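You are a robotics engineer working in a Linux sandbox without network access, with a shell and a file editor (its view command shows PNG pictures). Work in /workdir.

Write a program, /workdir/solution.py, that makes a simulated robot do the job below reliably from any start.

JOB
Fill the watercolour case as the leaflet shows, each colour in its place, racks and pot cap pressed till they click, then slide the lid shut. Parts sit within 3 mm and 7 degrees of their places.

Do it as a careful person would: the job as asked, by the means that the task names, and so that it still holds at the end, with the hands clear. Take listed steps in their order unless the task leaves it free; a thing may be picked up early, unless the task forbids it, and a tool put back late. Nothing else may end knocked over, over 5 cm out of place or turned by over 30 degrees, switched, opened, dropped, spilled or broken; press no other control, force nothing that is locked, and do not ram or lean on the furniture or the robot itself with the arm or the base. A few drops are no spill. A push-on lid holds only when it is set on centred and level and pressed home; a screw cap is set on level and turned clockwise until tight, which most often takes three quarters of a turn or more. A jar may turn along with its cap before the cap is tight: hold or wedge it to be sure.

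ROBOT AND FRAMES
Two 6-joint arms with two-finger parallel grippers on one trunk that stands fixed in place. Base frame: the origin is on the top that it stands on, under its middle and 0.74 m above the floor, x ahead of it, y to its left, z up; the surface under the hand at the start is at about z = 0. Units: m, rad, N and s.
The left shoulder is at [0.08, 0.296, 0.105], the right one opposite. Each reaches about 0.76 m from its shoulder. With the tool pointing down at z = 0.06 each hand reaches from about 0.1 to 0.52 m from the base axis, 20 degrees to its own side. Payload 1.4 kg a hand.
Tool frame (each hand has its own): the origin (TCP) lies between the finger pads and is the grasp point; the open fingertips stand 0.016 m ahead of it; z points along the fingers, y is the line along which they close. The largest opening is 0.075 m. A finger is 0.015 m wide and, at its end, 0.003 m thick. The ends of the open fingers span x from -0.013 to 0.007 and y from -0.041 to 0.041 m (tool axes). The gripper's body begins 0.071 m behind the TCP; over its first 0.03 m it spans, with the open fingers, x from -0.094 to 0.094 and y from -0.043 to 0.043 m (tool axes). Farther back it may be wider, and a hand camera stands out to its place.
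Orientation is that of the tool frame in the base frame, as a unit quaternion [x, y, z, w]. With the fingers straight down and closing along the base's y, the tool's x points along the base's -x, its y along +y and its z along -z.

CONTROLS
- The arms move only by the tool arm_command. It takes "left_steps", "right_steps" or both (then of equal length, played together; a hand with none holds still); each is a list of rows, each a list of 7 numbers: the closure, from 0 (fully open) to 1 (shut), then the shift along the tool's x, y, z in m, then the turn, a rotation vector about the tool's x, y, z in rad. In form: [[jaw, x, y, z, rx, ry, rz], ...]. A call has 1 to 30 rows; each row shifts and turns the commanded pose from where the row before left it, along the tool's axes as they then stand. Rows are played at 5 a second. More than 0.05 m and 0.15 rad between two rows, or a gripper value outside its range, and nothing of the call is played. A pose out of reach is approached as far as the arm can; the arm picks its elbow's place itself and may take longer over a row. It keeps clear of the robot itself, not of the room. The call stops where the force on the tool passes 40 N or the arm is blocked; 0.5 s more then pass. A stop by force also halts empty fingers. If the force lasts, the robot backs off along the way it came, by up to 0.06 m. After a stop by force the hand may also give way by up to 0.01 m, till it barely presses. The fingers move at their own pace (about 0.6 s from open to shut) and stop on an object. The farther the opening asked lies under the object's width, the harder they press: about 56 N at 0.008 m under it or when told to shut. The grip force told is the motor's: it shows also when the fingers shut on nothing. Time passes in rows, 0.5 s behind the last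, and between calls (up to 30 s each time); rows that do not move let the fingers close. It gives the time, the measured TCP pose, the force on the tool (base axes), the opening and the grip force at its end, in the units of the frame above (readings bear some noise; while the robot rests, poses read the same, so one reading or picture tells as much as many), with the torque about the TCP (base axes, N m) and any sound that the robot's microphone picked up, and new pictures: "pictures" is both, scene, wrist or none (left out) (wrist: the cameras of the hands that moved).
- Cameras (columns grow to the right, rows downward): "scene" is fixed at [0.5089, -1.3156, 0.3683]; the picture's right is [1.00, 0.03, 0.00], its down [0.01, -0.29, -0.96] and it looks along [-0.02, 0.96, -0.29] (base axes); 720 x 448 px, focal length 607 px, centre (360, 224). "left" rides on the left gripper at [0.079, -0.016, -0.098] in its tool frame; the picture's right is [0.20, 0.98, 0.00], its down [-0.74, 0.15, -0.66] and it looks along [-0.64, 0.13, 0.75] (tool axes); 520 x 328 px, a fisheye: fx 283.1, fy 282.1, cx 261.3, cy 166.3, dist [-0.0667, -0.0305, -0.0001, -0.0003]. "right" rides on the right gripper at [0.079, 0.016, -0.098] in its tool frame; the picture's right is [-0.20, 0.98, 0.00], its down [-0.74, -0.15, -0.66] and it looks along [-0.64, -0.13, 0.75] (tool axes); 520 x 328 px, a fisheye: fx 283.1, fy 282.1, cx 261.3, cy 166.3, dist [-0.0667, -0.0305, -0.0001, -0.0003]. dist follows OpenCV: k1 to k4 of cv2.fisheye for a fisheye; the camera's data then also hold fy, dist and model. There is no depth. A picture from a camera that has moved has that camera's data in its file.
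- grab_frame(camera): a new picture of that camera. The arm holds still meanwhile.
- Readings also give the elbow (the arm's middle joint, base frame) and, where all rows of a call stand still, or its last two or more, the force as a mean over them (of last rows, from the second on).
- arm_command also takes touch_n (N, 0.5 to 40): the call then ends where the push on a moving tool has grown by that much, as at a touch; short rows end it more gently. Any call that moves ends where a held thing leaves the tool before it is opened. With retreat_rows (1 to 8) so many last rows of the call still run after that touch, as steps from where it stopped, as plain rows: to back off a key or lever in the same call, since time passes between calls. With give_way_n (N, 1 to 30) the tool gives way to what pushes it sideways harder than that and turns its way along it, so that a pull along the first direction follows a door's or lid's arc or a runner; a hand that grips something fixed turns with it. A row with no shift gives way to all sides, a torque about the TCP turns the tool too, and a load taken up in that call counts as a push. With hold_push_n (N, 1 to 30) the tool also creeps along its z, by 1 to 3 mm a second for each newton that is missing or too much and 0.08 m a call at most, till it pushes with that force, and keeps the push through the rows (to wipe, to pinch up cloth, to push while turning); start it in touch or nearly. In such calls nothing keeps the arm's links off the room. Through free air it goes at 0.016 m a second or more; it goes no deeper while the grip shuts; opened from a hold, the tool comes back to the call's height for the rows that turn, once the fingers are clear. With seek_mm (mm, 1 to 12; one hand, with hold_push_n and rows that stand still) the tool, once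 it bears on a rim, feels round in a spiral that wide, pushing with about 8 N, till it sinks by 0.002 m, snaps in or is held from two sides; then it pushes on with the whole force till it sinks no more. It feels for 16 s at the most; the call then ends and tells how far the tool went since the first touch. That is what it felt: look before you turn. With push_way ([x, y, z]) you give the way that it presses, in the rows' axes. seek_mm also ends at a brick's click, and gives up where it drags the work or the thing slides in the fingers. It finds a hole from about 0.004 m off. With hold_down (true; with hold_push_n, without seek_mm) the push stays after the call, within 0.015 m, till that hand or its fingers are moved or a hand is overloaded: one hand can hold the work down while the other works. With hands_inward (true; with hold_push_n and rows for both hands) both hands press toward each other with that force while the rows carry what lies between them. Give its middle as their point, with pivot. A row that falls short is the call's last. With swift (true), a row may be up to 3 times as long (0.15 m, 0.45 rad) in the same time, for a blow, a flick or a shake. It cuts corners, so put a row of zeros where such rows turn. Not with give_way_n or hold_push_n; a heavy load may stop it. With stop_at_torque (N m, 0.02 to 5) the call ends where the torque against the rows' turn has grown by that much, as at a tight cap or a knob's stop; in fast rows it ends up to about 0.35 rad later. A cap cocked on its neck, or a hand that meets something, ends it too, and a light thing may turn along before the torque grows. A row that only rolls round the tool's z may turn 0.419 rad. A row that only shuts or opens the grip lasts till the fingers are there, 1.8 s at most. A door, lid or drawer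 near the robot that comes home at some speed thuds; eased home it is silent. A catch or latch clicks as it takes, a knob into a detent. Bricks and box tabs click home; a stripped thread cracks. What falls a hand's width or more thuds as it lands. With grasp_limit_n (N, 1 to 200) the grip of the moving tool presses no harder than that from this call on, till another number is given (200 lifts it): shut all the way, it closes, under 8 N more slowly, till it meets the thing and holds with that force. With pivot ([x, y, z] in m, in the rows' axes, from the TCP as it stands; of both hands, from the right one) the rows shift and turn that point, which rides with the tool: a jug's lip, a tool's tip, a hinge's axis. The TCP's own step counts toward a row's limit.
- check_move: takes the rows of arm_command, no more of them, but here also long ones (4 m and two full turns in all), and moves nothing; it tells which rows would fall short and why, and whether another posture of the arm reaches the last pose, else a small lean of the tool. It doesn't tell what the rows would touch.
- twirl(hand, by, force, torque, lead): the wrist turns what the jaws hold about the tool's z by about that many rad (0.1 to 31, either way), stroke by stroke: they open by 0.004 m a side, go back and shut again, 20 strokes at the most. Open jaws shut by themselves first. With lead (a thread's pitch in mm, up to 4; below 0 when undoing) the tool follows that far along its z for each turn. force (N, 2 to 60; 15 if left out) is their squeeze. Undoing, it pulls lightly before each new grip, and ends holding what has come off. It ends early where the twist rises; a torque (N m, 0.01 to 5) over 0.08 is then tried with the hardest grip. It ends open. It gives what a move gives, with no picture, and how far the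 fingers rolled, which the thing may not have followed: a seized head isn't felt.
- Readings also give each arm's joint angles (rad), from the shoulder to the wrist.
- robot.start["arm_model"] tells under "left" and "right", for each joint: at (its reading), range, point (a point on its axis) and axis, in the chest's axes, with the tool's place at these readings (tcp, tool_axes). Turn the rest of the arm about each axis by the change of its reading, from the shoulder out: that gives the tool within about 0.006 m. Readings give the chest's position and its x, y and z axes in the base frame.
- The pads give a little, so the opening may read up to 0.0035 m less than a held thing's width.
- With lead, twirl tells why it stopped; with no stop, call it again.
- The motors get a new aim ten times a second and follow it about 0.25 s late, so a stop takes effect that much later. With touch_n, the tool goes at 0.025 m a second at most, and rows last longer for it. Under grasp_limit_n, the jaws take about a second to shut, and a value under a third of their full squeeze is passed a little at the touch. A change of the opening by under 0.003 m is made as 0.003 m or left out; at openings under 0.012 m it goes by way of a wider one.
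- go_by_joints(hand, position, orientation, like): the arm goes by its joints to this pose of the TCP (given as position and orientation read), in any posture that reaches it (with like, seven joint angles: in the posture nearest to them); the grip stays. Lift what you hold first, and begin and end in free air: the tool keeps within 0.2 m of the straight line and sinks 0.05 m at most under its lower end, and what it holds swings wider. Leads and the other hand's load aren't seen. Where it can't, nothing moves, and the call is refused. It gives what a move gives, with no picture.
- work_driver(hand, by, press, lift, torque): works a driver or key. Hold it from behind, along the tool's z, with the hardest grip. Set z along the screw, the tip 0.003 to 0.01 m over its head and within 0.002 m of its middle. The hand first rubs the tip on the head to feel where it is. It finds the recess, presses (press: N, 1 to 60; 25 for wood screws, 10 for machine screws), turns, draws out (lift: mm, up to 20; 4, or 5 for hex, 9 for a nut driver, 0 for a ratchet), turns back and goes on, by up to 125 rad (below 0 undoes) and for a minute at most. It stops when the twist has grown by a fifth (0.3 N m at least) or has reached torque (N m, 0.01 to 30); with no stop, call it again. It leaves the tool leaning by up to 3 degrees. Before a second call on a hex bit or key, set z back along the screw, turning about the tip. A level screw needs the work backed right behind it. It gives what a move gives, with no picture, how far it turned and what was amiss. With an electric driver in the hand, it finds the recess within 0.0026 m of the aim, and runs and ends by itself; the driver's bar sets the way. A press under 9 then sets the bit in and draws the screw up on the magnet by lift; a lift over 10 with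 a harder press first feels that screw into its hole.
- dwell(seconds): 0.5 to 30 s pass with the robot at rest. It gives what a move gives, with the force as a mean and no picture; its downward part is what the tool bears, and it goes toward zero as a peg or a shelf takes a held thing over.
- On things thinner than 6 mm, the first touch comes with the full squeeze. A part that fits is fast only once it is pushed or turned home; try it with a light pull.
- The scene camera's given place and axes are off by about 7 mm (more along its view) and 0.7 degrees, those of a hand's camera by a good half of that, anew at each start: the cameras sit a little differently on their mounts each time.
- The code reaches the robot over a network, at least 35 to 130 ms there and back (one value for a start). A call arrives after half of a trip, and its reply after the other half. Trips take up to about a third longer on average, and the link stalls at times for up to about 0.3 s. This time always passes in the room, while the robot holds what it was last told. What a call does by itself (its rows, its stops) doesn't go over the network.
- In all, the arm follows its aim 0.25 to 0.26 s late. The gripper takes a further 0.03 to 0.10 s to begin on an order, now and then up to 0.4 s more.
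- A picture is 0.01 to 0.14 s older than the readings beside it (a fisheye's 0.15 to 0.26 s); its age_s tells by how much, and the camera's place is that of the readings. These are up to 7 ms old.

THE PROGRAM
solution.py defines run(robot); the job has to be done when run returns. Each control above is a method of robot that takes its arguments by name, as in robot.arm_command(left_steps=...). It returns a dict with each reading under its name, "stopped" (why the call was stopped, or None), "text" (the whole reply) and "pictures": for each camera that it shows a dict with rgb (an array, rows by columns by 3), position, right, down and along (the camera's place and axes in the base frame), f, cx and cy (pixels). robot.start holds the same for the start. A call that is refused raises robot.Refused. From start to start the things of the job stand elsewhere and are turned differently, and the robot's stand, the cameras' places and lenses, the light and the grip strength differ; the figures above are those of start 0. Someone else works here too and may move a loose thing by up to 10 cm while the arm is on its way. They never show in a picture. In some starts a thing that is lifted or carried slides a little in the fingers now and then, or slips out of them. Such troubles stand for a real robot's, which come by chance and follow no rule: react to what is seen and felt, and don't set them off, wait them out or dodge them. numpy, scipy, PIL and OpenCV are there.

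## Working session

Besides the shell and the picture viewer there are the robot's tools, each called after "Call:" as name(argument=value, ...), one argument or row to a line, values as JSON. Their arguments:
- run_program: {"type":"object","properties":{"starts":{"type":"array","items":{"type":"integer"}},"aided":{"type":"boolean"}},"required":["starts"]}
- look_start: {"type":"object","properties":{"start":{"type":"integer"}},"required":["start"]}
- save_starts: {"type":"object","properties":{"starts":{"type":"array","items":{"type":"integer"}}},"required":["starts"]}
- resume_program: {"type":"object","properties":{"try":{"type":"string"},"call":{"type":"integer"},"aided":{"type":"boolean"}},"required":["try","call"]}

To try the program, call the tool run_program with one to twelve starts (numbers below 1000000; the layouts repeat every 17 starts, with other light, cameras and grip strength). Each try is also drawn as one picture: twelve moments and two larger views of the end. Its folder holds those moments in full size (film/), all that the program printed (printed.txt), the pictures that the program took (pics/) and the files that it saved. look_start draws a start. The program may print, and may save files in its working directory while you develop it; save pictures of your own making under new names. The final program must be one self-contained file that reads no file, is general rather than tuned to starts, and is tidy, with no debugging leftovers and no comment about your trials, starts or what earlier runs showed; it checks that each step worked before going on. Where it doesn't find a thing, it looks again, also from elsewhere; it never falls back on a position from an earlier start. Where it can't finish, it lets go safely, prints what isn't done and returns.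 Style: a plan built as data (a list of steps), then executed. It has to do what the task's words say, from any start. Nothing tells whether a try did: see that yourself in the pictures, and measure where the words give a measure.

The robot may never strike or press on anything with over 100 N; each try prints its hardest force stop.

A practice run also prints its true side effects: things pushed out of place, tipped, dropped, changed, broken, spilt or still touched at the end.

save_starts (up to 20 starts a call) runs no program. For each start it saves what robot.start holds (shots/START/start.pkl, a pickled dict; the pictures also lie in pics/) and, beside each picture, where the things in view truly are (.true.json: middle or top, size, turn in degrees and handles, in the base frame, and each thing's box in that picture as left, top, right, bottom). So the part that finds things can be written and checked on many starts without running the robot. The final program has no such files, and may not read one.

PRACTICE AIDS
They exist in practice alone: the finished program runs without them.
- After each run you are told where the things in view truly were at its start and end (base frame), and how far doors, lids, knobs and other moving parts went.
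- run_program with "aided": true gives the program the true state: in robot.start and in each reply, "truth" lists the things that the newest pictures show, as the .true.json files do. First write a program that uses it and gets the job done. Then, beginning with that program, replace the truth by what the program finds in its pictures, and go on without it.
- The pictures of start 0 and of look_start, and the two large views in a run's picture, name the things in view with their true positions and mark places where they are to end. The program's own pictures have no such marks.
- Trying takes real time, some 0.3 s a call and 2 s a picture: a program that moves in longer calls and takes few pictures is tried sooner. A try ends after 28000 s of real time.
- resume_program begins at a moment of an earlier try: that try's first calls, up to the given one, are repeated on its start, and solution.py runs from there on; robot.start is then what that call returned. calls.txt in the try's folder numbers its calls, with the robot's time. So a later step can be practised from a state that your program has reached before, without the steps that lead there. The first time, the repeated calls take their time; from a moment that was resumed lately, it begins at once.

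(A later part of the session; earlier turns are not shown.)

View /workdir/pics/a.png

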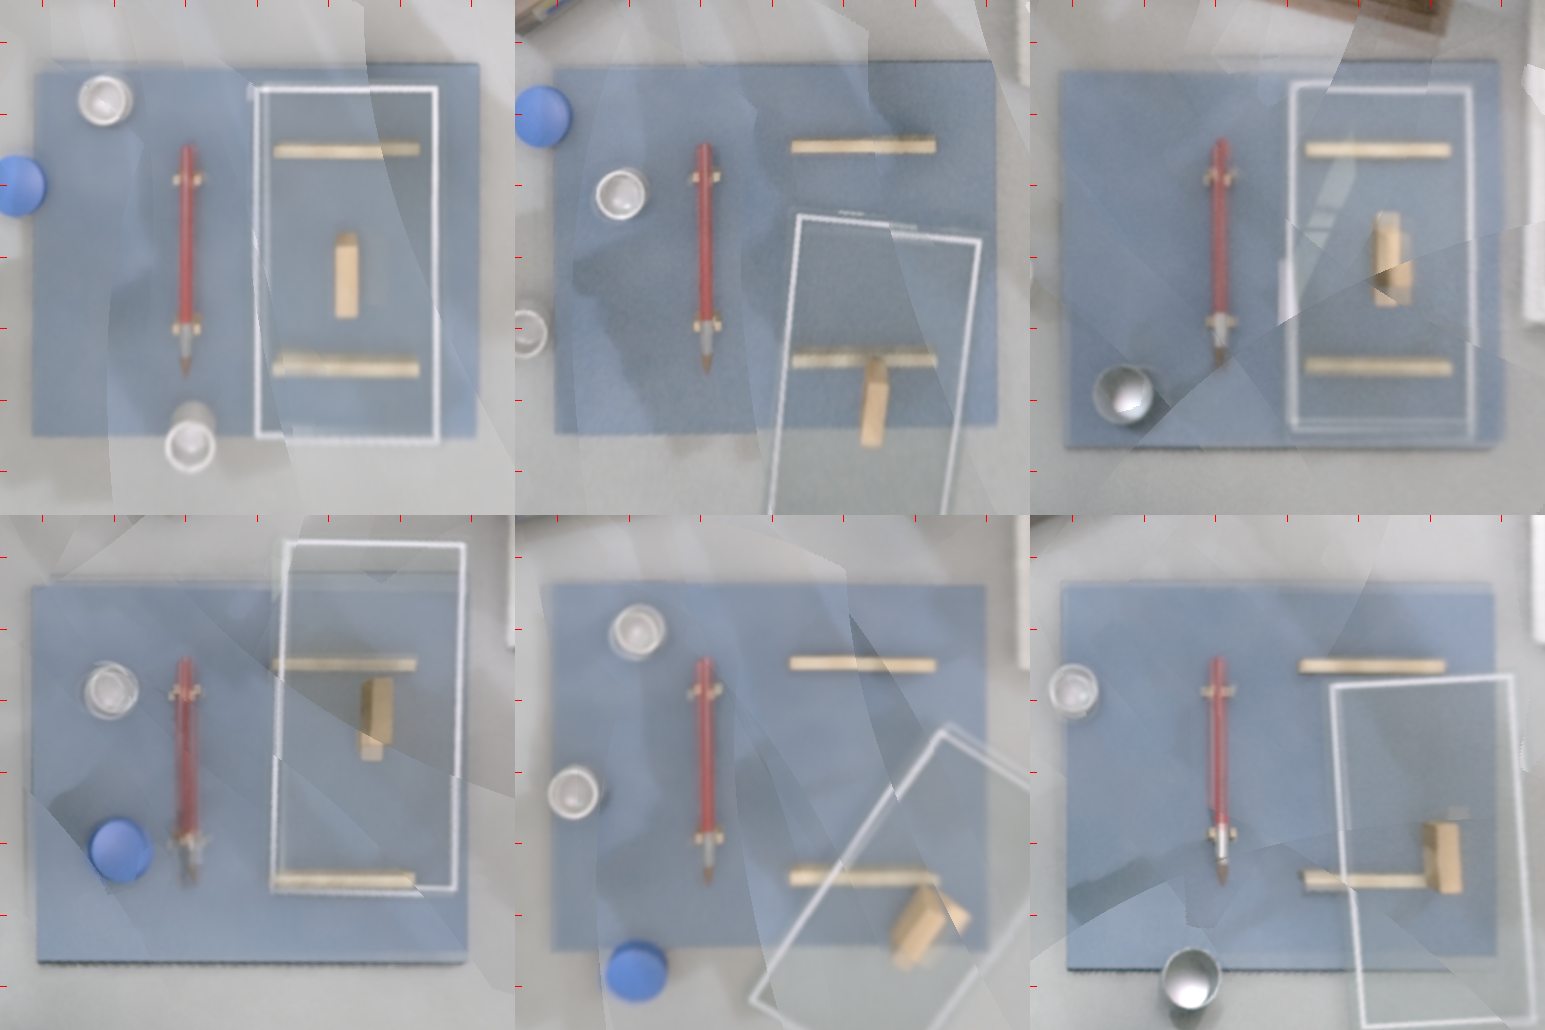

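```bash
cd /workdir && git init -q . 2>/dev/null; printf 'runs/\nshots/\npics/\n*.pkl\nstart0/\n__pycache__/\n' > .gitignore; git add -A >/dev/null 2>&1; git commit -qm "state" 2>&1 | tail -1
cat > src/g_room.py <<'E'


# ---------------------------------------------------------------- the room and ways through it

WALL = 0.205
SLATS = [((13, y - 4, 0), (113, y + 4, 14)) for y in (75, -75)]
BRUSH_RESTS = [((-58, y - 3, 0), (-38, y + 3, 23)) for y in (55, -48)]
FORKS = [((x - 3, -7.5, 0), (x + 3, 7.5, 31)) for x in (-110, 26.5)]
PARKED = np.array([0, -0.75, 2.15, 1.2, 0, 0])
HEADROOM = 0.02


def posture(reach, height, tilt):
    """The angles that hold the tool so far out and up, tilted outward by so many degrees."""
    return inverse(0.105 * UP, shift(reach, 0, height) @ rot_y(-tilt * DEG) @ DOWN)


def lifted(arm, q, height):
    """Angles near q that hold the tool about that much higher."""
    J = jacobian(arm.root, q, forward(arm.root, q)[:3, 3]) * np.array([1, 1, 1, 0.15, 0.15, 0.15])[:, None]
    return q + J.T @ np.linalg.solve(J @ J.T + 0.0005 * np.eye(6), np.r_[height * UP, 0, 0, 0])


class Room:
    """What is known to stand where, and how clear of it an arm stays."""

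    def __init__(self, arms, bench):
        self.arms, self.bench, self.doubt = arms, bench, 0.035
        self.boards, self.case, self.parts = [], None, []

    def ground(self, points, soft=0.001):
        """The height of the table or board under points."""
        half = MM * np.array(BOARD_SIZE)
        beside = [box_distance(apply(inv(board.T), points * (1, 1, 0))[..., :2], -half, half) for board in self.boards]
        return MM * BOARD_HEIGHT * ramp(np.min(beside, 0), soft, -soft)

    def furniture(self):
        """The boards and the case as boxes: a pose, and a low and a high corner in mm."""
        if self.case is None:
            return [(self.bench, (-600, -750, 0), (0, 750, CASE_HEIGHT))]
        return ([(board.T, *upright(*BOARD_SIZE, BOARD_HEIGHT)) for board in self.boards]
                + [(self.boards[1].T, *box) for box in SLATS + BRUSH_RESTS]
                + [(self.case.T, *box) for box in CASE_WALLS + FORKS])

    def boxes(self, skip=()):
        return self.furniture() + [(part.T, *box) for part in self.parts if part not in skip for box in part.kind.boxes]

    def low_gap(self, balls, boxes):
        """The gap between balls and the table with these boxes on it, as far as it is small."""
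        gaps = balls[..., 2] - balls[..., 3]
        low = gaps < MM * CASE_HEIGHT + 2 * HEADROOM
        near, least = balls[low], gaps[low]
        for T, *corners in boxes if len(near) else ():
            corners = MM * np.array(corners)
            centre, size = apply(T, corners.mean(0)), norm(corners[1] - corners[0]) / 2 + 2 * HEADROOM
            close = norm(near[:, :2] - centre[:2]) - near[:, 3] < size
            gap = box_distance(apply(inv(T), near[close, :3]), *corners) - near[close, 3]
            least[close] = np.minimum(least[close], gap)
        gaps[low] = least
        return gaps.min(-1)

    def high_gap(self, balls):
        """The gap between balls and the leaflet, the wall and the camera mast."""
        x, y, z = np.moveaxis(apply(inv(self.bench), balls[..., :3]), -1, 0)
        back, top = MM * np.array(LEAFLET_TOP)
        leaflet = np.max([(z * back - x * top) / np.hypot(back, top), np.abs(y) - MM * LEAFLET_WIDTH, z - top], 0)
        gap = (np.minimum(leaflet, WALL - x) - balls[..., 3]).min(-1) - self.doubt
        return np.minimum(gap, ball_gap(balls, MAST_BALLS) - 0.004)

    def clearance(self, arm, q, gap, load=None, boxes=None):
        """How clear of everything an arm is at each of the angles q, with load as balls in the tool frame."""
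        upper, fore, tool = arm_balls(arm.root, q)
        balls = hand_balls(arm.side, gap) if load is None else np.vstack([load, hand_balls(arm.side, gap)])
        hand = placed(tool, balls)
        whole = np.concatenate([hand[..., ::2, :], hand[..., -1:, :], fore, upper[..., 3:, :]], -2)
        other = next(other for other in self.arms if other is not arm)
        return np.min([self.low_gap(np.concatenate([hand, fore[..., -2:, :]], -2), self.boxes([arm.held]) if boxes is None else boxes),
                       self.high_gap(whole), ball_gap(whole, other.outline()) - 0.008,
                       3 * ball_gap(hand, upper), 0.7 * arm.slack(q)], 0)

    def route(self, arm, goal):
        """Angles that lead to goal with headroom, which is less only near the two ends."""
        start, random = arm.q, np.random.default_rng(0)
        load = None if arm.held is None else placed(arm.hold, arm.held.kind.balls)
        gap, boxes = max(arm.gap, arm.opening), self.boxes([arm.held])

        def clear(vias):
            path = [start, *vias, goal]
            legs = [np.linspace(a, b, 3 + int(40 * np.abs(a - b) @ (0.7, 0.6, 0.5, 0.3, 0.3, 0.15))) for a, b in zip(path, path[1:])]
            q = np.vstack(legs)
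            if arm.slack(q).min() < min(0.01, arm.slack(start)):
                return False
            gaps = self.clearance(arm, q, gap, load, boxes)
            needed = [gaps[end] - 0.002 + 0.03 * np.abs(q - q[end]).max(1) for end in (0, -1)]
            return np.all(gaps >= np.minimum(np.min(needed, 0), HEADROOM))

        def folded(q, like):
            return np.r_[q[0], like[1:5], q[5]]

        tries = [[]]
        for height in (0.02, 0.045, 0.08, 0.13):
            a, b = lifted(arm, start, height), lifted(arm, goal, height)
            tries += [[a], [b], [a, b]]
        for like in (posture(0.3, 0.17, 8), posture(0.17, 0.16, 5), PARKED):
            for ends in ((start, goal), (lifted(arm, start, 0.06), lifted(arm, goal, 0.06))):
                a, b = (folded(q, like) for q in ends)
                tries += [[ends[0], *vias, ends[1]] for vias in ([a], [b], [a, b])]
        for count in [1] * 30 + [2] * 90:
            yaws = random.uniform(min(start[0], goal[0]) - 0.6, max(start[0], goal[0]) + 0.6, count)
            tries.append([np.r_[yaw, random.choice([PARKED, posture(random.uniform(0.16, 0.4), 0.17, 8)])[1:5],
                                random.choice([start[5], goal[5], random.uniform(-2, 2)])] for yaw in yaws])
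        for vias in tries:
            if clear(vias):
                return [*vias, goal]
        raise Trouble(f"the {arm.name} arm has no free way")

    def travel(self, arm, goal, **options):
        arm.follow(self.route(arm, goal), **options)

    def park(self, arm):
        """Fold an arm over its base, turned as little as will do."""
        goals = PARKED + np.outer(arm.q[0] + np.array([0, 0.3, -0.3, 0.6, -0.6, 1, -1, 1.5, -1.5]), np.eye(6)[0])
        self.travel(arm, goals[np.argmax(np.minimum(self.clearance(arm, goals, arm.gap), HEADROOM))])
E
cat > src/h_survey.py <<'E'


# ---------------------------------------------------------------- looking over the bench

VIEWPOINTS = np.array([posture(*place) + (yaw * DEG, 0, 0, 0, 0, roll * DEG)
                       for place in ((0.16, 0.16, 5), (0.28, 0.17, 8), (0.40, 0.17, 12), (0.48, 0.17, 27), (0.55, 0.15, 38))
                       for yaw in range(-140, 141, 10) for roll in (0, 80, -80)])


def scan(room, arm, points, least, gaps=None):
    """Take pictures until one more would show fewer than least points that need it."""
    choices = VIEWPOINTS[room.clearance(arm, VIEWPOINTS, FULL_GAP) > HEADROOM]
    shown = []
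    for arm.probe.T in forward(arm.root, choices) @ arm.mount:
        rays = arm.probe.eye - points
        shown.append(arm.probe.sees(arm.probe.project(points)) * ramp(norm(rays), 0.46, 0.38) * ramp(unit(rays)[:, 2], 0.55, 0.68))
    need, shown, chosen, views = np.ones(len(points)), np.array(shown), [], []
    while np.minimum(shown, need).sum(1).max() >= least:
        best = np.minimum(shown, need).sum(1).argmax()
        chosen.append(best)
        need, shown[best] = np.maximum(need - 0.75 * shown[best], 0), 0
    while chosen:
        chosen.sort(key=lambda k: np.abs((choices[k] - arm.q) * (2, 1, 1, 1, 1, 0.7)).max())
        arm.opening = gaps[len(views) % len(gaps)] if gaps else arm.opening
        try:
            way = room.route(arm, choices[chosen.pop(0)])
        except Trouble:
            continue
        arm.follow(way, still=2)
        views.append(arm.look())
    return views


def bench_points(room):
    """Points all over the part of the table where things may lie."""
    x, y = combinations(np.arange(-0.54, 0.05, 0.03), np.arange(-0.51, 0.52, 0.03))
    points = apply(room.bench, np.c_[x, y, 0.01 + 0 * x])[(x < 0) | (np.abs(y) > 0.22)]
    reach = np.min([norm(points[:, :2] - arm.root[:2]) for arm in room.arms], 0)
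    return points[(reach > 0.06) & (reach < 0.8) & (norm(points[:, :2]) > 0.07)]
E
python3 - <<'E'
import re
p='/workdir/src/d_arm.py';s=open(p).read()
s=s.replace('''        self.opening = self.gap
        self.stopped = None
''','''        self.opening, self.stopped = self.gap, None
        self.held = self.hold = None    # the part in the fingers, and its pose in the tool frame
        self.gain = np.ones(3)          # the camera's white balance
        self.probe = View(robot.start["pictures"][name])    # to try out what a picture would show
        self.probe.T = self.mount
        self.probe.blocked |= self.probe.cover([np.vstack(finger_hulls(gap)[:4]) for gap in (0, FULL_GAP)] + finger_hulls(0)[4:], 4)
        self.probe.blocked[:12] = self.probe.blocked[-12:] = True
''')
s=s.replace('''    def sync(self):''','''    def outline(self):
        """Fewer and larger balls round the arm."""
        upper, fore, tool = arm_balls(self.root, self.q)
        return np.vstack([upper, fore, placed(tool, HAND_OUTLINE)])

    def sync(self):''')
s=s.replace('''        self.locate(view)
        view.blocked''','''        view.balance(self.gain)
        self.locate(view)
        view.blocked''')
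open(p,'w').write(s)
p='/workdir/src/a_geometry.py';s=open(p).read()
s=s.replace('''UPPER_BALLS =''','''HAND_OUTLINE = MM * np.array([[0, 0, -20, 55], [-45, 0, -80, 65], [-44, 0, -150, 42], [20, 0, -95, 50], [85, 0, -107, 40]])
UPPER_BALLS =''')
open(p,'w').write(s)
p='/workdir/src/f_parts.py';s=open(p).read()
s=s.replace('''    @property
    def corners(self):''','''    @property
    def boxes(self):
        return [(self.low, self.high)]

    @property
    def corners(self):''')
open(p,'w').write(s)
E
cat > ex6.py <<'E'


import pickle
def run(robot):
    log = []
    grab = robot.grab_frame
    try:
        arms = [Arm(robot, 'left'), Arm(robot, 'right')]
        v = View(robot.start['pictures']['scene']); v.balance(grey_gain(v.rgb, ~v.blocked))
        v.blocked |= v.cover_balls(np.vstack([a.balls() for a in arms] + [MAST_BALLS]))
        bench = find_bench(v); room = Room(arms, bench); points = bench_points(room)
        class Spy:
            def __getattr__(s, n): return getattr(robot, n)
            def grab_frame(s, camera):
                rep = robot.grab_frame(camera=camera); arm = [a for a in arms if a.name == camera][0]
                log.append(dict(arm=camera, motor=arm.motor, way=arm.way, gap=arm.gap, aim=arm.aim, pic=rep['pictures'][camera], truth=rep.get('truth'), motors={a.name: a.motor for a in arms}))
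                return rep
        for a in arms: a.robot = Spy()
        away = lambda a: norm(a.root[:2] - apply(bench, (-0.25, 0, 0))[:2])
        main, second = sorted(arms, key=away)
        for a in arms: a.sync()
        room.park(second)
        scan(room, main, points, 5, (0, .075, .03))
        n = len(log)
        if away(second) < 0.6:
            room.park(main)
            scan(room, second, points[norm(points[:, :2] - second.root[:2]) < np.maximum(0.35, np.minimum(away(second) + .05, norm(points[:, :2] - main.root[:2]) + .15))], 14, (0, .075, .03))
        print(main.name, n, len(log) - n, round(away(main), 2), round(away(second), 2))
    finally:
        pickle.dump(dict(log=log, start=robot.start, bench=bench), open('survey.pkl', 'wb'))
E
./build.sh ex6.py && time python3 fake.py 0 1 2 3 7 8 9 13 14 2>&1 | tail -30
```

```text
bash: line 75: git: command not found
-- 0
right 19 0 0.33 0.77
23 237
-- 1
right 19 0 0.34 0.71
23 201
-- 2
right 20 6 0.31 0.43
32 332
-- 3
right 18 0 0.33 0.71
22 210
-- 7
right 18 5 0.18 0.55
28 276
-- 8
left 18 0 0.29 0.63
22 228
-- 9
left 17 5 0.22 0.6
26 246
-- 13
left 20 6 0.3 0.5
32 325
-- 14
right 18 0 0.21 0.65
21 217
real	0m13.817s
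user	0m13.827s
sys	0m0.156s
```

Call:
run_program(
  starts=[1,2,4,5,6,7,11,12,14,15,16],
  aided=true,
)

```text
start 1: the program ran to its end; ended at 59 s after 41 calls; force stops 0; side effects: none; picture: runs/010_start1/film.png
truly, at the start (base frame, m): watercolour case middle [0.386, -0.365, 0.026], turned 29.0 degrees; paint pan middle [0.141, -0.054, 0.013], turned 134.0 degrees; paint pan middle [0.401, -0.018, 0.011], turned 112.0 degrees; paint pan middle [0.174, -0.086, 0.013], turned -141.0 degrees; paint pan middle [0.384, -0.127, 0.01], turned 61.0 degrees; paint pan middle [0.11, -0.178, 0.013], turned -142.0 degrees; paint pan middle [0.319, 0.061, 0.01], turned 45.0 degrees; paint pan middle [0.245, 0.094, 0.013], turned -80.0 degrees; paint pan middle [0.116, -0.361, 0.007], turned -34.0 degrees; paint pan middle [0.338, -0.147, 0.013], turned -176.0 degrees; mixing well middle [0.441, -0.592, 0.009], turned -121.0 degrees; mixing well middle [0.703, -0.658, 0.012], turned 138.0 degrees; rinsing pot middle [0.454, -0.706, 0.012], turned 125.0 degrees; travel brush middle [0.621, -0.54, 0.018], turned -45.0 degrees; sliding lid middle [0.741, -0.525, 0.025], turned 136.0 degrees; pan rack middle [0.308, -0.004, 0.011], turned -45.0 degrees
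truly, at the end (base frame, m): watercolour case middle [0.386, -0.365, 0.026], turned 29.0 degrees; paint pan middle [0.141, -0.054, 0.013], turned 134.0 degrees; paint pan middle [0.401, -0.018, 0.011], turned 112.0 degrees; paint pan middle [0.174, -0.086, 0.013], turned -141.0 degrees; paint pan middle [0.384, -0.127, 0.01], turned 61.0 degrees; paint pan middle [0.11, -0.178, 0.013], turned -142.0 degrees; paint pan middle [0.319, 0.061, 0.01], turned 45.0 degrees; paint pan middle [0.245, 0.094, 0.013], turned -80.0 degrees; paint pan middle [0.116, -0.361, 0.007], turned -34.0 degrees; paint pan middle [0.338, -0.147, 0.013], turned -176.0 degrees; mixing well middle [0.441, -0.592, 0.009], turned -121.0 degrees; mixing well middle [0.703, -0.658, 0.012], turned 138.0 degrees; rinsing pot middle [0.454, -0.706, 0.012], turned 125.0 degrees; travel brush middle [0.621, -0.54, 0.018], turned -45.0 degrees; sliding lid middle [0.741, -0.525, 0.025], turned 136.0 degrees; pan rack middle [0.308, -0.004, 0.011], turned -45.0 degrees
right 19 0 0.34 0.71

start 2: the program ran to its end; ended at 94 s after 58 calls; force stops 0; side effects: none; picture: runs/010_start2/film.png
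truly, at the start (base frame, m): watercolour case middle [0.264, -0.086, 0.026], turned -180.0 degrees; paint pan middle [0.278, 0.137, 0.013], turned 71.0 degrees; paint pan middle [0.41, 0.34, 0.013], turned -19.0 degrees; paint pan middle [0.219, 0.355, 0.013], turned -133.0 degrees; paint pan middle [0.425, 0.141, 0.013], turned 63.0 degrees; paint pan middle [0.193, 0.261, 0.013], turned -104.0 degrees; paint pan middle [0.356, 0.354, 0.013], turned 121.0 degrees; paint pan middle [0.269, 0.277, 0.013], turned 174.0 degrees; paint pan middle [0.476, 0.14, 0.013], turned -114.0 degrees; paint pan middle [0.17, 0.177, 0.01], turned -173.0 degrees; paint pan middle [0.345, 0.133, 0.013], turned 158.0 degrees; mixing well middle [0.253, -0.366, 0.015], turned -131.0 degrees; rinsing pot middle [0.164, -0.354, 0.012], turned -179.0 degrees; travel brush middle [0.307, -0.371, 0.018], turned -90.0 degrees; sliding lid middle [0.417, -0.37, 0.025], turned -90.0 degrees; pan rack middle [0.498, 0.283, 0.011], turned -51.0 degrees
truly, at the end (base frame, m): watercolour case middle [0.264, -0.086, 0.026], turned -180.0 degrees; paint pan middle [0.278, 0.137, 0.013], turned 71.0 degrees; paint pan middle [0.219, 0.355, 0.013], turned -133.0 degrees; paint pan middle [0.425, 0.141, 0.013], turned 63.0 degrees; paint pan middle [0.193, 0.261, 0.013], turned -104.0 degrees; paint pan middle [0.269, 0.277, 0.013], turned 174.0 degrees; paint pan middle [0.476, 0.14, 0.013], turned -114.0 degrees; paint pan middle [0.17, 0.177, 0.01], turned -173.0 degrees; paint pan middle [0.345, 0.133, 0.013], turned 158.0 degrees; mixing well middle [0.195, -0.247, 0.013], turned 144.0 degrees; mixing well middle [0.253, -0.366, 0.015], turned -131.0 degrees; rinsing pot middle [0.164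, -0.354, 0.012], turned -179.0 degrees; travel brush middle [0.307, -0.371, 0.018], turned -90.0 degrees; sliding lid middle [0.417, -0.37, 0.025], turned -90.0 degrees; pan rack middle [0.498, 0.283, 0.011], turned -51.0 degrees; pan rack middle [0.385, 0.236, 0.011], turned -91.0 degrees
right 20 6 0.31 0.43

start 4: the program ran to its end; ended at 56 s after 39 calls; force stops 0; side effects: none; picture: runs/010_start4/film.png
truly, at the start (base frame, m): watercolour case middle [0.37, -0.366, 0.026], turned -62.0 degrees; paint pan middle [0.113, -0.042, 0.013], turned -13.0 degrees; paint pan middle [0.268, 0.104, 0.012], turned 152.0 degrees; paint pan middle [0.049, -0.103, 0.013], turned -104.0 degrees; paint pan middle [0.18, 0.004, 0.013], turned 41.0 degrees; paint pan middle [0.176, -0.262, 0.011], turned -175.0 degrees; paint pan middle [0.224, 0.066, 0.013], turned -121.0 degrees; paint pan middle [0.107, -0.115, 0.013], turned -57.0 degrees; paint pan middle [0.199, -0.103, 0.013], turned 35.0 degrees; paint pan middle [0.146, -0.071, 0.013], turned -72.0 degrees; paint pan middle [0.235, -0.134, 0.013], turned -174.0 degrees; mixing well middle [0.54, -0.551, 0.015], turned 135.0 degrees; mixing well middle [0.608, -0.612, 0.015], turned 54.0 degrees; rinsing pot middle [0.51, -0.763, 0.012], turned 55.0 degrees; travel brush middle [0.638, -0.549, 0.018], turned -44.0 degrees; sliding lid middle [0.715, -0.47, 0.025], turned -44.0 degrees
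truly, at the end (base frame, m): watercolour case middle [0.37, -0.366, 0.026], turned -62.0 degrees; paint pan middle [0.113, -0.042, 0.013], turned -13.0 degrees; paint pan middle [0.268, 0.104, 0.012], turned 152.0 degrees; paint pan middle [0.049, -0.103, 0.013], turned -104.0 degrees; paint pan middle [0.18, 0.004, 0.013], turned 41.0 degrees; paint pan middle [0.176, -0.262, 0.011], turned -175.0 degrees; paint pan middle [0.224, 0.066, 0.013], turned -121.0 degrees; paint pan middle [0.107, -0.115, 0.013], turned -57.0 degrees; paint pan middle [0.199, -0.103, 0.013], turned 35.0 degrees; paint pan middle [0.146, -0.071, 0.013], turned -72.0 degrees; paint pan middle [0.235, -0.134, 0.013], turned -174.0 degrees; mixing well middle [0.54, -0.551, 0.015], turned 135.0 degrees; mixing well middle [0.608, -0.612, 0.015], turned 54.0 degrees; rinsing pot middle [0.51, -0.763, 0.012], turned 55.0 degrees; travel brush middle [0.638, -0.549, 0.018], turned -44.0 degrees; sliding lid middle [0.715, -0.47, 0.025], turned -44.0 degrees
right 18 0 0.35 0.76

start 5: the program ran to its end; ended at 62 s after 42 calls; force stops 0; side effects: none; picture: runs/010_start5/film.png
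truly, at the start (base frame, m): watercolour case middle [0.364, -0.369, 0.026], turned 24.0 degrees; paint pan middle [0.146, -0.105, 0.013], turned 72.0 degrees; paint pan middle [0.327, -0.131, 0.013], turned -11.0 degrees; paint pan middle [0.204, -0.167, 0.013], turned -70.0 degrees; paint pan middle [0.134, -0.03, 0.013], turned -45.0 degrees; paint pan middle [0.148, -0.224, 0.012], turned 137.0 degrees; paint pan middle [0.284, -0.054, 0.013], turned 167.0 degrees; paint pan middle [0.1, -0.176, 0.012], turned 138.0 degrees; paint pan middle [0.17, -0.067, 0.013], turned -45.0 degrees; paint pan middle [0.147, -0.334, 0.007], turned 7.0 degrees; paint pan middle [0.398, -0.053, 0.013], turned -90.0 degrees; mixing well middle [0.504, -0.503, 0.015], turned -45.0 degrees; mixing well middle [0.66, -0.642, 0.015], turned 73.0 degrees; rinsing pot middle [0.538, -0.623, 0.016], turned 24.0 degrees; travel brush middle [0.621, -0.54, 0.018], turned -45.0 degrees; sliding lid middle [0.698, -0.462, 0.025], turned -45.0 degrees
truly, at the end (base frame, m): watercolour case middle [0.364, -0.369, 0.026], turned 24.0 degrees; paint pan middle [0.146, -0.105, 0.013], turned 72.0 degrees; paint pan middle [0.327, -0.131, 0.013], turned -11.0 degrees; paint pan middle [0.204, -0.167, 0.013], turned -70.0 degrees; paint pan middle [0.134, -0.03, 0.013], turned -45.0 degrees; paint pan middle [0.148, -0.224, 0.012], turned 137.0 degrees; paint pan middle [0.284, -0.054, 0.013], turned 167.0 degrees; paint pan middle [0.1, -0.176, 0.012], turned 138.0 degrees; paint pan middle [0.17, -0.067, 0.013], turned -45.0 degrees; paint pan middle [0.147, -0.334, 0.007], turned 7.0 degrees; paint pan middle [0.398, -0.053, 0.013], turned -90.0 degrees; mixing well middle [0.504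, -0.503, 0.015], turned -45.0 degrees; mixing well middle [0.66, -0.642, 0.015], turned 73.0 degrees; rinsing pot middle [0.538, -0.623, 0.016], turned 24.0 degrees; travel brush middle [0.621, -0.54, 0.018], turned -45.0 degrees; sliding lid middle [0.698, -0.462, 0.025], turned -45.0 degrees
right 19 0 0.34 0.72

start 6: the program ran to its end; ended at 61 s after 44 calls; force stops 0; side effects: none; picture: runs/010_start6/film.png
truly, at the start (base frame, m): watercolour case middle [0.45, -0.28, 0.026], turned -175.0 degrees; paint pan middle [0.131, -0.342, 0.007], turned -170.0 degrees; paint pan middle [0.197, 0.037, 0.013], turned -148.0 degrees; paint pan middle [0.269, -0.216, 0.013], turned -97.0 degrees; paint pan middle [0.124, -0.006, 0.013], turned -175.0 degrees; paint pan middle [0.028, -0.093, 0.012], turned -78.0 degrees; paint pan middle [0.414, -0.049, 0.013], turned -2.0 degrees; paint pan middle [0.187, -0.115, 0.013], turned -118.0 degrees; paint pan middle [0.374, 0.011, 0.007], turned -142.0 degrees; paint pan middle [0.121, -0.135, 0.013], turned 62.0 degrees; paint pan middle [0.302, -0.144, 0.013], turned 115.0 degrees; mixing well middle [0.408, -0.587, 0.009], turned 26.0 degrees; mixing well middle [0.591, -0.576, 0.015], turned -85.0 degrees; rinsing pot middle [0.523, -0.612, 0.016], turned 175.0 degrees; travel brush middle [0.621, -0.54, 0.018], turned -45.0 degrees; sliding lid middle [0.698, -0.462, 0.025], turned -45.0 degrees
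truly, at the end (base frame, m): watercolour case middle [0.45, -0.28, 0.026], turned -175.0 degrees; paint pan middle [0.131, -0.342, 0.007], turned -170.0 degrees; paint pan middle [0.197, 0.037, 0.013], turned -148.0 degrees; paint pan middle [0.269, -0.216, 0.013], turned -97.0 degrees; paint pan middle [0.124, -0.006, 0.013], turned -175.0 degrees; paint pan middle [0.028, -0.093, 0.012], turned -78.0 degrees; paint pan middle [0.414, -0.049, 0.013], turned -2.0 degrees; paint pan middle [0.187, -0.115, 0.013], turned -118.0 degrees; paint pan middle [0.374, 0.011, 0.007], turned -142.0 degrees; paint pan middle [0.121, -0.135, 0.013], turned 62.0 degrees; paint pan middle [0.302, -0.144, 0.013], turned 115.0 degrees; mixing well middle [0.408, -0.587, 0.009], turned 26.0 degrees; mixing well middle [0.591, -0.576, 0.015], turned -85.0 degrees; rinsing pot middle [0.523, -0.612, 0.016], turned 175.0 degrees; travel brush middle [0.621, -0.54, 0.018], turned -45.0 degrees; sliding lid middle [0.698, -0.462, 0.025], turned -45.0 degrees
right 20 0 0.36 0.73

start 7: the program ran to its end; ended at 76 s after 51 calls; force stops 0; side effects: none; picture: runs/010_start7/film.png
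truly, at the start (base frame, m): watercolour case middle [0.316, -0.227, 0.026], turned -113.0 degrees; paint pan middle [0.232, 0.203, 0.013], turned -27.0 degrees; paint pan middle [0.286, -0.01, 0.013], turned 93.0 degrees; paint pan middle [0.172, -0.015, 0.013], turned -32.0 degrees; paint pan middle [0.469, 0.126, 0.011], turned -54.0 degrees; paint pan middle [0.168, 0.176, 0.013], turned 179.0 degrees; paint pan middle [0.407, 0.177, 0.013], turned 117.0 degrees; paint pan middle [0.161, 0.135, 0.013], turned -96.0 degrees; paint pan middle [0.292, 0.145, 0.013], turned 29.0 degrees; paint pan middle [0.093, 0.0, 0.007], turned 17.0 degrees; paint pan middle [0.348, -0.036, 0.013], turned 176.0 degrees; mixing well middle [0.04, -0.422, 0.009], turned -58.0 degrees; mixing well middle [0.204, -0.523, 0.015], turned 150.0 degrees; rinsing pot middle [0.206, -0.592, 0.018], turned -12.0 degrees; travel brush middle [0.257, -0.521, 0.018], turned -90.0 degrees; sliding lid middle [0.409, -0.597, 0.025], turned 114.0 degrees
truly, at the end (base frame, m): watercolour case middle [0.316, -0.227, 0.026], turned -113.0 degrees; paint pan middle [0.232, 0.203, 0.013], turned -27.0 degrees; paint pan middle [0.286, -0.01, 0.013], turned 93.0 degrees; paint pan middle [0.172, -0.015, 0.013], turned -32.0 degrees; paint pan middle [0.469, 0.126, 0.011], turned -54.0 degrees; paint pan middle [0.168, 0.176, 0.013], turned 179.0 degrees; paint pan middle [0.407, 0.177, 0.013], turned 117.0 degrees; paint pan middle [0.161, 0.135, 0.013], turned -96.0 degrees; paint pan middle [0.292, 0.145, 0.013], turned 29.0 degrees; paint pan middle [0.093, 0.0, 0.007], turned 17.0 degrees; paint pan middle [0.348, -0.036, 0.013], turned 176.0 degrees; mixing well middle [0.04, -0.422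, 0.009], turned -58.0 degrees; mixing well middle [0.204, -0.523, 0.015], turned 150.0 degrees; rinsing pot middle [0.206, -0.592, 0.018], turned -12.0 degrees; travel brush middle [0.257, -0.521, 0.018], turned -90.0 degrees; sliding lid middle [0.409, -0.597, 0.025], turned 114.0 degrees
right 18 5 0.18 0.55

start 11: the program ran to its end; ended at 88 s after 51 calls; force stops 0; side effects: none; picture: runs/010_start11/film.png
truly, at the start (base frame, m): watercolour case middle [0.297, 0.238, 0.026], turned -159.0 degrees; paint pan middle [0.238, 0.6, 0.013], turned 21.0 degrees; paint pan middle [0.341, 0.647, 0.013], turned 125.0 degrees; paint pan middle [0.286, 0.443, 0.013], turned 32.0 degrees; paint pan middle [0.401, 0.656, 0.013], turned -132.0 degrees; paint pan middle [0.208, 0.653, 0.013], turned 57.0 degrees; paint pan middle [0.411, 0.429, 0.013], turned 127.0 degrees; paint pan middle [0.186, 0.43, 0.01], turned 179.0 degrees; paint pan middle [0.492, 0.426, 0.013], turned -130.0 degrees; paint pan middle [0.291, 0.63, 0.013], turned 2.0 degrees; paint pan middle [0.347, 0.438, 0.013], turned -116.0 degrees; mixing well middle [0.249, -0.214, 0.012], turned -23.0 degrees; rinsing pot middle [0.306, -0.185, 0.018], turned -1.0 degrees; travel brush middle [0.307, -0.071, 0.018], turned -90.0 degrees; sliding lid middle [0.417, -0.079, 0.025], turned 93.0 degrees; pan rack middle [0.493, 0.645, 0.011], turned 69.0 degrees
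truly, at the end (base frame, m): watercolour case middle [0.297, 0.238, 0.026], turned -159.0 degrees; paint pan middle [0.238, 0.6, 0.013], turned 21.0 degrees; paint pan middle [0.341, 0.647, 0.013], turned 125.0 degrees; paint pan middle [0.286, 0.443, 0.013], turned 32.0 degrees; paint pan middle [0.401, 0.656, 0.013], turned -132.0 degrees; paint pan middle [0.208, 0.653, 0.013], turned 57.0 degrees; paint pan middle [0.411, 0.429, 0.013], turned 127.0 degrees; paint pan middle [0.186, 0.43, 0.01], turned 179.0 degrees; paint pan middle [0.492, 0.426, 0.013], turned -130.0 degrees; paint pan middle [0.291, 0.63, 0.013], turned 2.0 degrees; paint pan middle [0.347, 0.438, 0.013], turned -116.0 degrees; mixing well middle [0.06, -0.094, 0.009], turned -170.0 degrees; mixing well middle [0.249, -0.214, 0.012], turned -23.0 degrees; rinsing pot middle [0.306, -0.185, 0.018], turned -1.0 degrees; travel brush middle [0.307, -0.071, 0.018], turned -90.0 degrees; sliding lid middle [0.417, -0.079, 0.025], turned 93.0 degrees
left 18 5 0.23 0.58

start 12: the program ran to its end; ended at 65 s after 40 calls; force stops 0; side effects: none; picture: runs/010_start12/film.png
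truly, at the start (base frame, m): watercolour case middle [0.333, -0.402, 0.026], turned 131.0 degrees; paint pan middle [0.032, -0.117, 0.01], turned 48.0 degrees; paint pan middle [0.382, 0.007, 0.01], turned -100.0 degrees; paint pan middle [0.134, -0.262, 0.007], turned -52.0 degrees; paint pan middle [0.252, -0.066, 0.013], turned -24.0 degrees; paint pan middle [0.144, -0.183, 0.013], turned -29.0 degrees; paint pan middle [0.325, -0.051, 0.013], turned 118.0 degrees; paint pan middle [0.106, -0.137, 0.013], turned -161.0 degrees; paint pan middle [0.219, 0.014, 0.013], turned -7.0 degrees; paint pan middle [0.117, -0.03, 0.013], turned -113.0 degrees; paint pan middle [0.281, -0.177, 0.013], turned -45.0 degrees; mixing well middle [0.482, -0.511, 0.015], turned 104.0 degrees; mixing well middle [0.549, -0.582, 0.015], turned 134.0 degrees; rinsing pot middle [0.627, -0.711, 0.016], turned -155.0 degrees; travel brush middle [0.621, -0.54, 0.018], turned -45.0 degrees; sliding lid middle [0.714, -0.455, 0.025], turned -35.0 degrees
truly, at the end (base frame, m): watercolour case middle [0.333, -0.402, 0.026], turned 131.0 degrees; paint pan middle [0.032, -0.117, 0.01], turned 48.0 degrees; paint pan middle [0.382, 0.007, 0.01], turned -100.0 degrees; paint pan middle [0.134, -0.262, 0.007], turned -52.0 degrees; paint pan middle [0.252, -0.066, 0.013], turned -24.0 degrees; paint pan middle [0.144, -0.183, 0.013], turned -29.0 degrees; paint pan middle [0.325, -0.051, 0.013], turned 118.0 degrees; paint pan middle [0.106, -0.137, 0.013], turned -161.0 degrees; paint pan middle [0.219, 0.014, 0.013], turned -7.0 degrees; paint pan middle [0.117, -0.03, 0.013], turned -113.0 degrees; paint pan middle [0.281, -0.177, 0.013], turned -45.0 degrees; mixing well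 middle [0.482, -0.511, 0.015], turned 104.0 degrees; mixing well middle [0.549, -0.582, 0.015], turned 134.0 degrees; rinsing pot middle [0.627, -0.711, 0.016], turned -155.0 degrees; travel brush middle [0.621, -0.54, 0.018], turned -45.0 degrees; sliding lid middle [0.714, -0.455, 0.025], turned -35.0 degrees
right 18 0 0.36 0.74

start 14: the program ran to its end; ended at 58 s after 39 calls; force stops 0; side effects: none; picture: runs/010_start14/film.png
truly, at the start (base frame, m): watercolour case middle [0.273, -0.245, 0.026], turned -16.0 degrees; paint pan middle [0.267, -0.037, 0.013], turned 38.0 degrees; paint pan middle [0.497, -0.071, 0.013], turned -32.0 degrees; paint pan middle [0.373, 0.124, 0.013], turned 2.0 degrees; paint pan middle [0.439, 0.17, 0.01], turned -91.0 degrees; paint pan middle [0.079, 0.079, 0.007], turned -9.0 degrees; paint pan middle [0.321, -0.087, 0.013], turned 30.0 degrees; paint pan middle [0.325, 0.169, 0.011], turned 11.0 degrees; mixing well middle [0.15, -0.616, 0.009], turned 53.0 degrees; mixing well middle [0.104, -0.534, 0.009], turned -87.0 degrees; rinsing pot middle [0.249, -0.533, 0.018], turned 110.0 degrees; travel brush middle [0.311, -0.583, 0.018], turned -90.0 degrees; sliding lid middle [0.49, -0.653, 0.023], turned 179.0 degrees; pan rack middle [0.49, 0.016, 0.011], turned 45.0 degrees; pan rack middle [0.356, 0.064, 0.011], turned 180.0 degrees; pot cap middle [0.153, -0.452, 0.005], turned 58.0 degrees
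truly, at the end (base frame, m): watercolour case middle [0.273, -0.245, 0.026], turned -16.0 degrees; paint pan middle [0.267, -0.037, 0.013], turned 38.0 degrees; paint pan middle [0.497, -0.071, 0.013], turned -32.0 degrees; paint pan middle [0.373, 0.124, 0.013], turned 2.0 degrees; paint pan middle [0.439, 0.17, 0.01], turned -91.0 degrees; paint pan middle [0.325, 0.169, 0.011], turned 11.0 degrees; mixing well middle [0.15, -0.616, 0.009], turned 53.0 degrees; mixing well middle [0.104, -0.534, 0.009], turned -87.0 degrees; rinsing pot middle [0.249, -0.533, 0.018], turned 110.0 degrees; travel brush middle [0.311, -0.583, 0.018], turned -90.0 degrees; sliding lid middle [0.49, -0.653, 0.023], turned 179.0 degrees; pan rack middle [0.49, 0.016, 0.011], turned 45.0 degrees; pan rack middle [0.356, 0.064, 0.011], turned 180.0 degrees; pot cap middle [0.153, -0.452, 0.005], turned 58.0 degrees; parts board middle [0.355, 0.03, 0.003], turned -90.0 degrees; parts board middle [0.359, -0.582, 0.01], turned -90.0 degrees
right 18 0 0.21 0.65

start 15: the program ran to its end; ended at 57 s after 42 calls; force stops 0; side effects: none; picture: runs/010_start15/film.png
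truly, at the start (base frame, m): watercolour case middle [0.427, -0.301, 0.026], turned 67.0 degrees; paint pan middle [0.185, -0.189, 0.013], turned -172.0 degrees; paint pan middle [0.378, -0.092, 0.013], turned 148.0 degrees; paint pan middle [0.024, -0.084, 0.01], turned 15.0 degrees; paint pan middle [0.35, -0.137, 0.013], turned 18.0 degrees; paint pan middle [0.125, -0.253, 0.007], turned 76.0 degrees; paint pan middle [0.249, -0.068, 0.013], turned 154.0 degrees; paint pan middle [0.122, -0.181, 0.013], turned 162.0 degrees; paint pan middle [0.362, 0.018, 0.011], turned 142.0 degrees; paint pan middle [0.267, -0.2, 0.013], turned -28.0 degrees; paint pan middle [0.172, -0.066, 0.013], turned -3.0 degrees; mixing well middle [0.436, -0.719, 0.009], turned -132.0 degrees; mixing well middle [0.603, -0.687, 0.012], turned 79.0 degrees; rinsing pot middle [0.464, -0.63, 0.012], turned 143.0 degrees; travel brush middle [0.621, -0.54, 0.018], turned -45.0 degrees; sliding lid middle [0.793, -0.474, 0.024], turned 16.0 degrees
truly, at the end (base frame, m): watercolour case middle [0.427, -0.301, 0.026], turned 67.0 degrees; paint pan middle [0.185, -0.189, 0.013], turned -172.0 degrees; paint pan middle [0.378, -0.092, 0.013], turned 148.0 degrees; paint pan middle [0.35, -0.137, 0.013], turned 18.0 degrees; paint pan middle [0.125, -0.253, 0.007], turned 76.0 degrees; paint pan middle [0.249, -0.068, 0.013], turned 154.0 degrees; paint pan middle [0.122, -0.181, 0.013], turned 162.0 degrees; paint pan middle [0.362, 0.018, 0.011], turned 142.0 degrees; paint pan middle [0.267, -0.2, 0.013], turned -28.0 degrees; paint pan middle [0.172, -0.066, 0.013], turned -3.0 degrees; mixing well middle [0.436, -0.719, 0.009], turned -132.0 degrees; mixing well middle [0.603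, -0.687, 0.012], turned 79.0 degrees; rinsing pot middle [0.464, -0.63, 0.012], turned 143.0 degrees; travel brush middle [0.621, -0.54, 0.018], turned -45.0 degrees; sliding lid middle [0.793, -0.474, 0.024], turned 16.0 degrees; pan rack middle [0.308, -0.004, 0.011], turned -45.0 degrees
right 19 0 0.34 0.7

start 16: the program ran to its end; ended at 53 s after 41 calls; force stops 0; side effects: none; picture: runs/010_start16/film.png
truly, at the start (base frame, m): watercolour case middle [0.316, -0.392, 0.026], turned 50.0 degrees; paint pan middle [0.174, -0.298, 0.007], turned -163.0 degrees; paint pan middle [0.268, 0.035, 0.013], turned -88.0 degrees; paint pan middle [-0.027, -0.22, 0.007], turned 36.0 degrees; paint pan middle [0.134, -0.03, 0.013], turned -45.0 degrees; paint pan middle [0.12, -0.11, 0.013], turned 121.0 degrees; paint pan middle [0.246, 0.137, 0.007], turned -131.0 degrees; paint pan middle [0.221, -0.116, 0.013], turned 57.0 degrees; paint pan middle [0.16, -0.197, 0.013], turned 66.0 degrees; paint pan middle [0.34, -0.163, 0.012], turned -176.0 degrees; mixing well middle [0.705, -0.644, 0.012], turned 60.0 degrees; mixing well middle [0.583, -0.551, 0.015], turned -174.0 degrees; rinsing pot middle [0.505, -0.584, 0.016], turned 42.0 degrees; travel brush middle [0.622, -0.533, 0.018], turned -46.0 degrees; sliding lid middle [0.7, -0.457, 0.025], turned -46.0 degrees; pan rack middle [0.363, -0.045, 0.011], turned 145.0 degrees
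truly, at the end (base frame, m): watercolour case middle [0.316, -0.392, 0.026], turned 50.0 degrees; paint pan middle [0.174, -0.298, 0.007], turned -163.0 degrees; paint pan middle [0.268, 0.035, 0.013], turned -88.0 degrees; paint pan middle [-0.027, -0.22, 0.007], turned 36.0 degrees; paint pan middle [0.134, -0.03, 0.013], turned -45.0 degrees; paint pan middle [0.12, -0.11, 0.013], turned 121.0 degrees; paint pan middle [0.246, 0.137, 0.007], turned -131.0 degrees; paint pan middle [0.064, -0.153, 0.007], turned 44.0 degrees; paint pan middle [0.221, -0.116, 0.013], turned 57.0 degrees; paint pan middle [0.16, -0.197, 0.013], turned 66.0 degrees; paint pan middle [0.34, -0.163, 0.012], turned -176.0 degrees; mixing well middle [0.705, -0.644, 0.012], turned 60.0 degrees; mixing well middle [0.583, -0.551, 0.015], turned -174.0 degrees; rinsing pot middle [0.505, -0.584, 0.016], turned 42.0 degrees; travel brush middle [0.622, -0.533, 0.018], turned -46.0 degrees; sliding lid middle [0.7, -0.457, 0.025], turned -46.0 degrees
right 19 0 0.33 0.73
```

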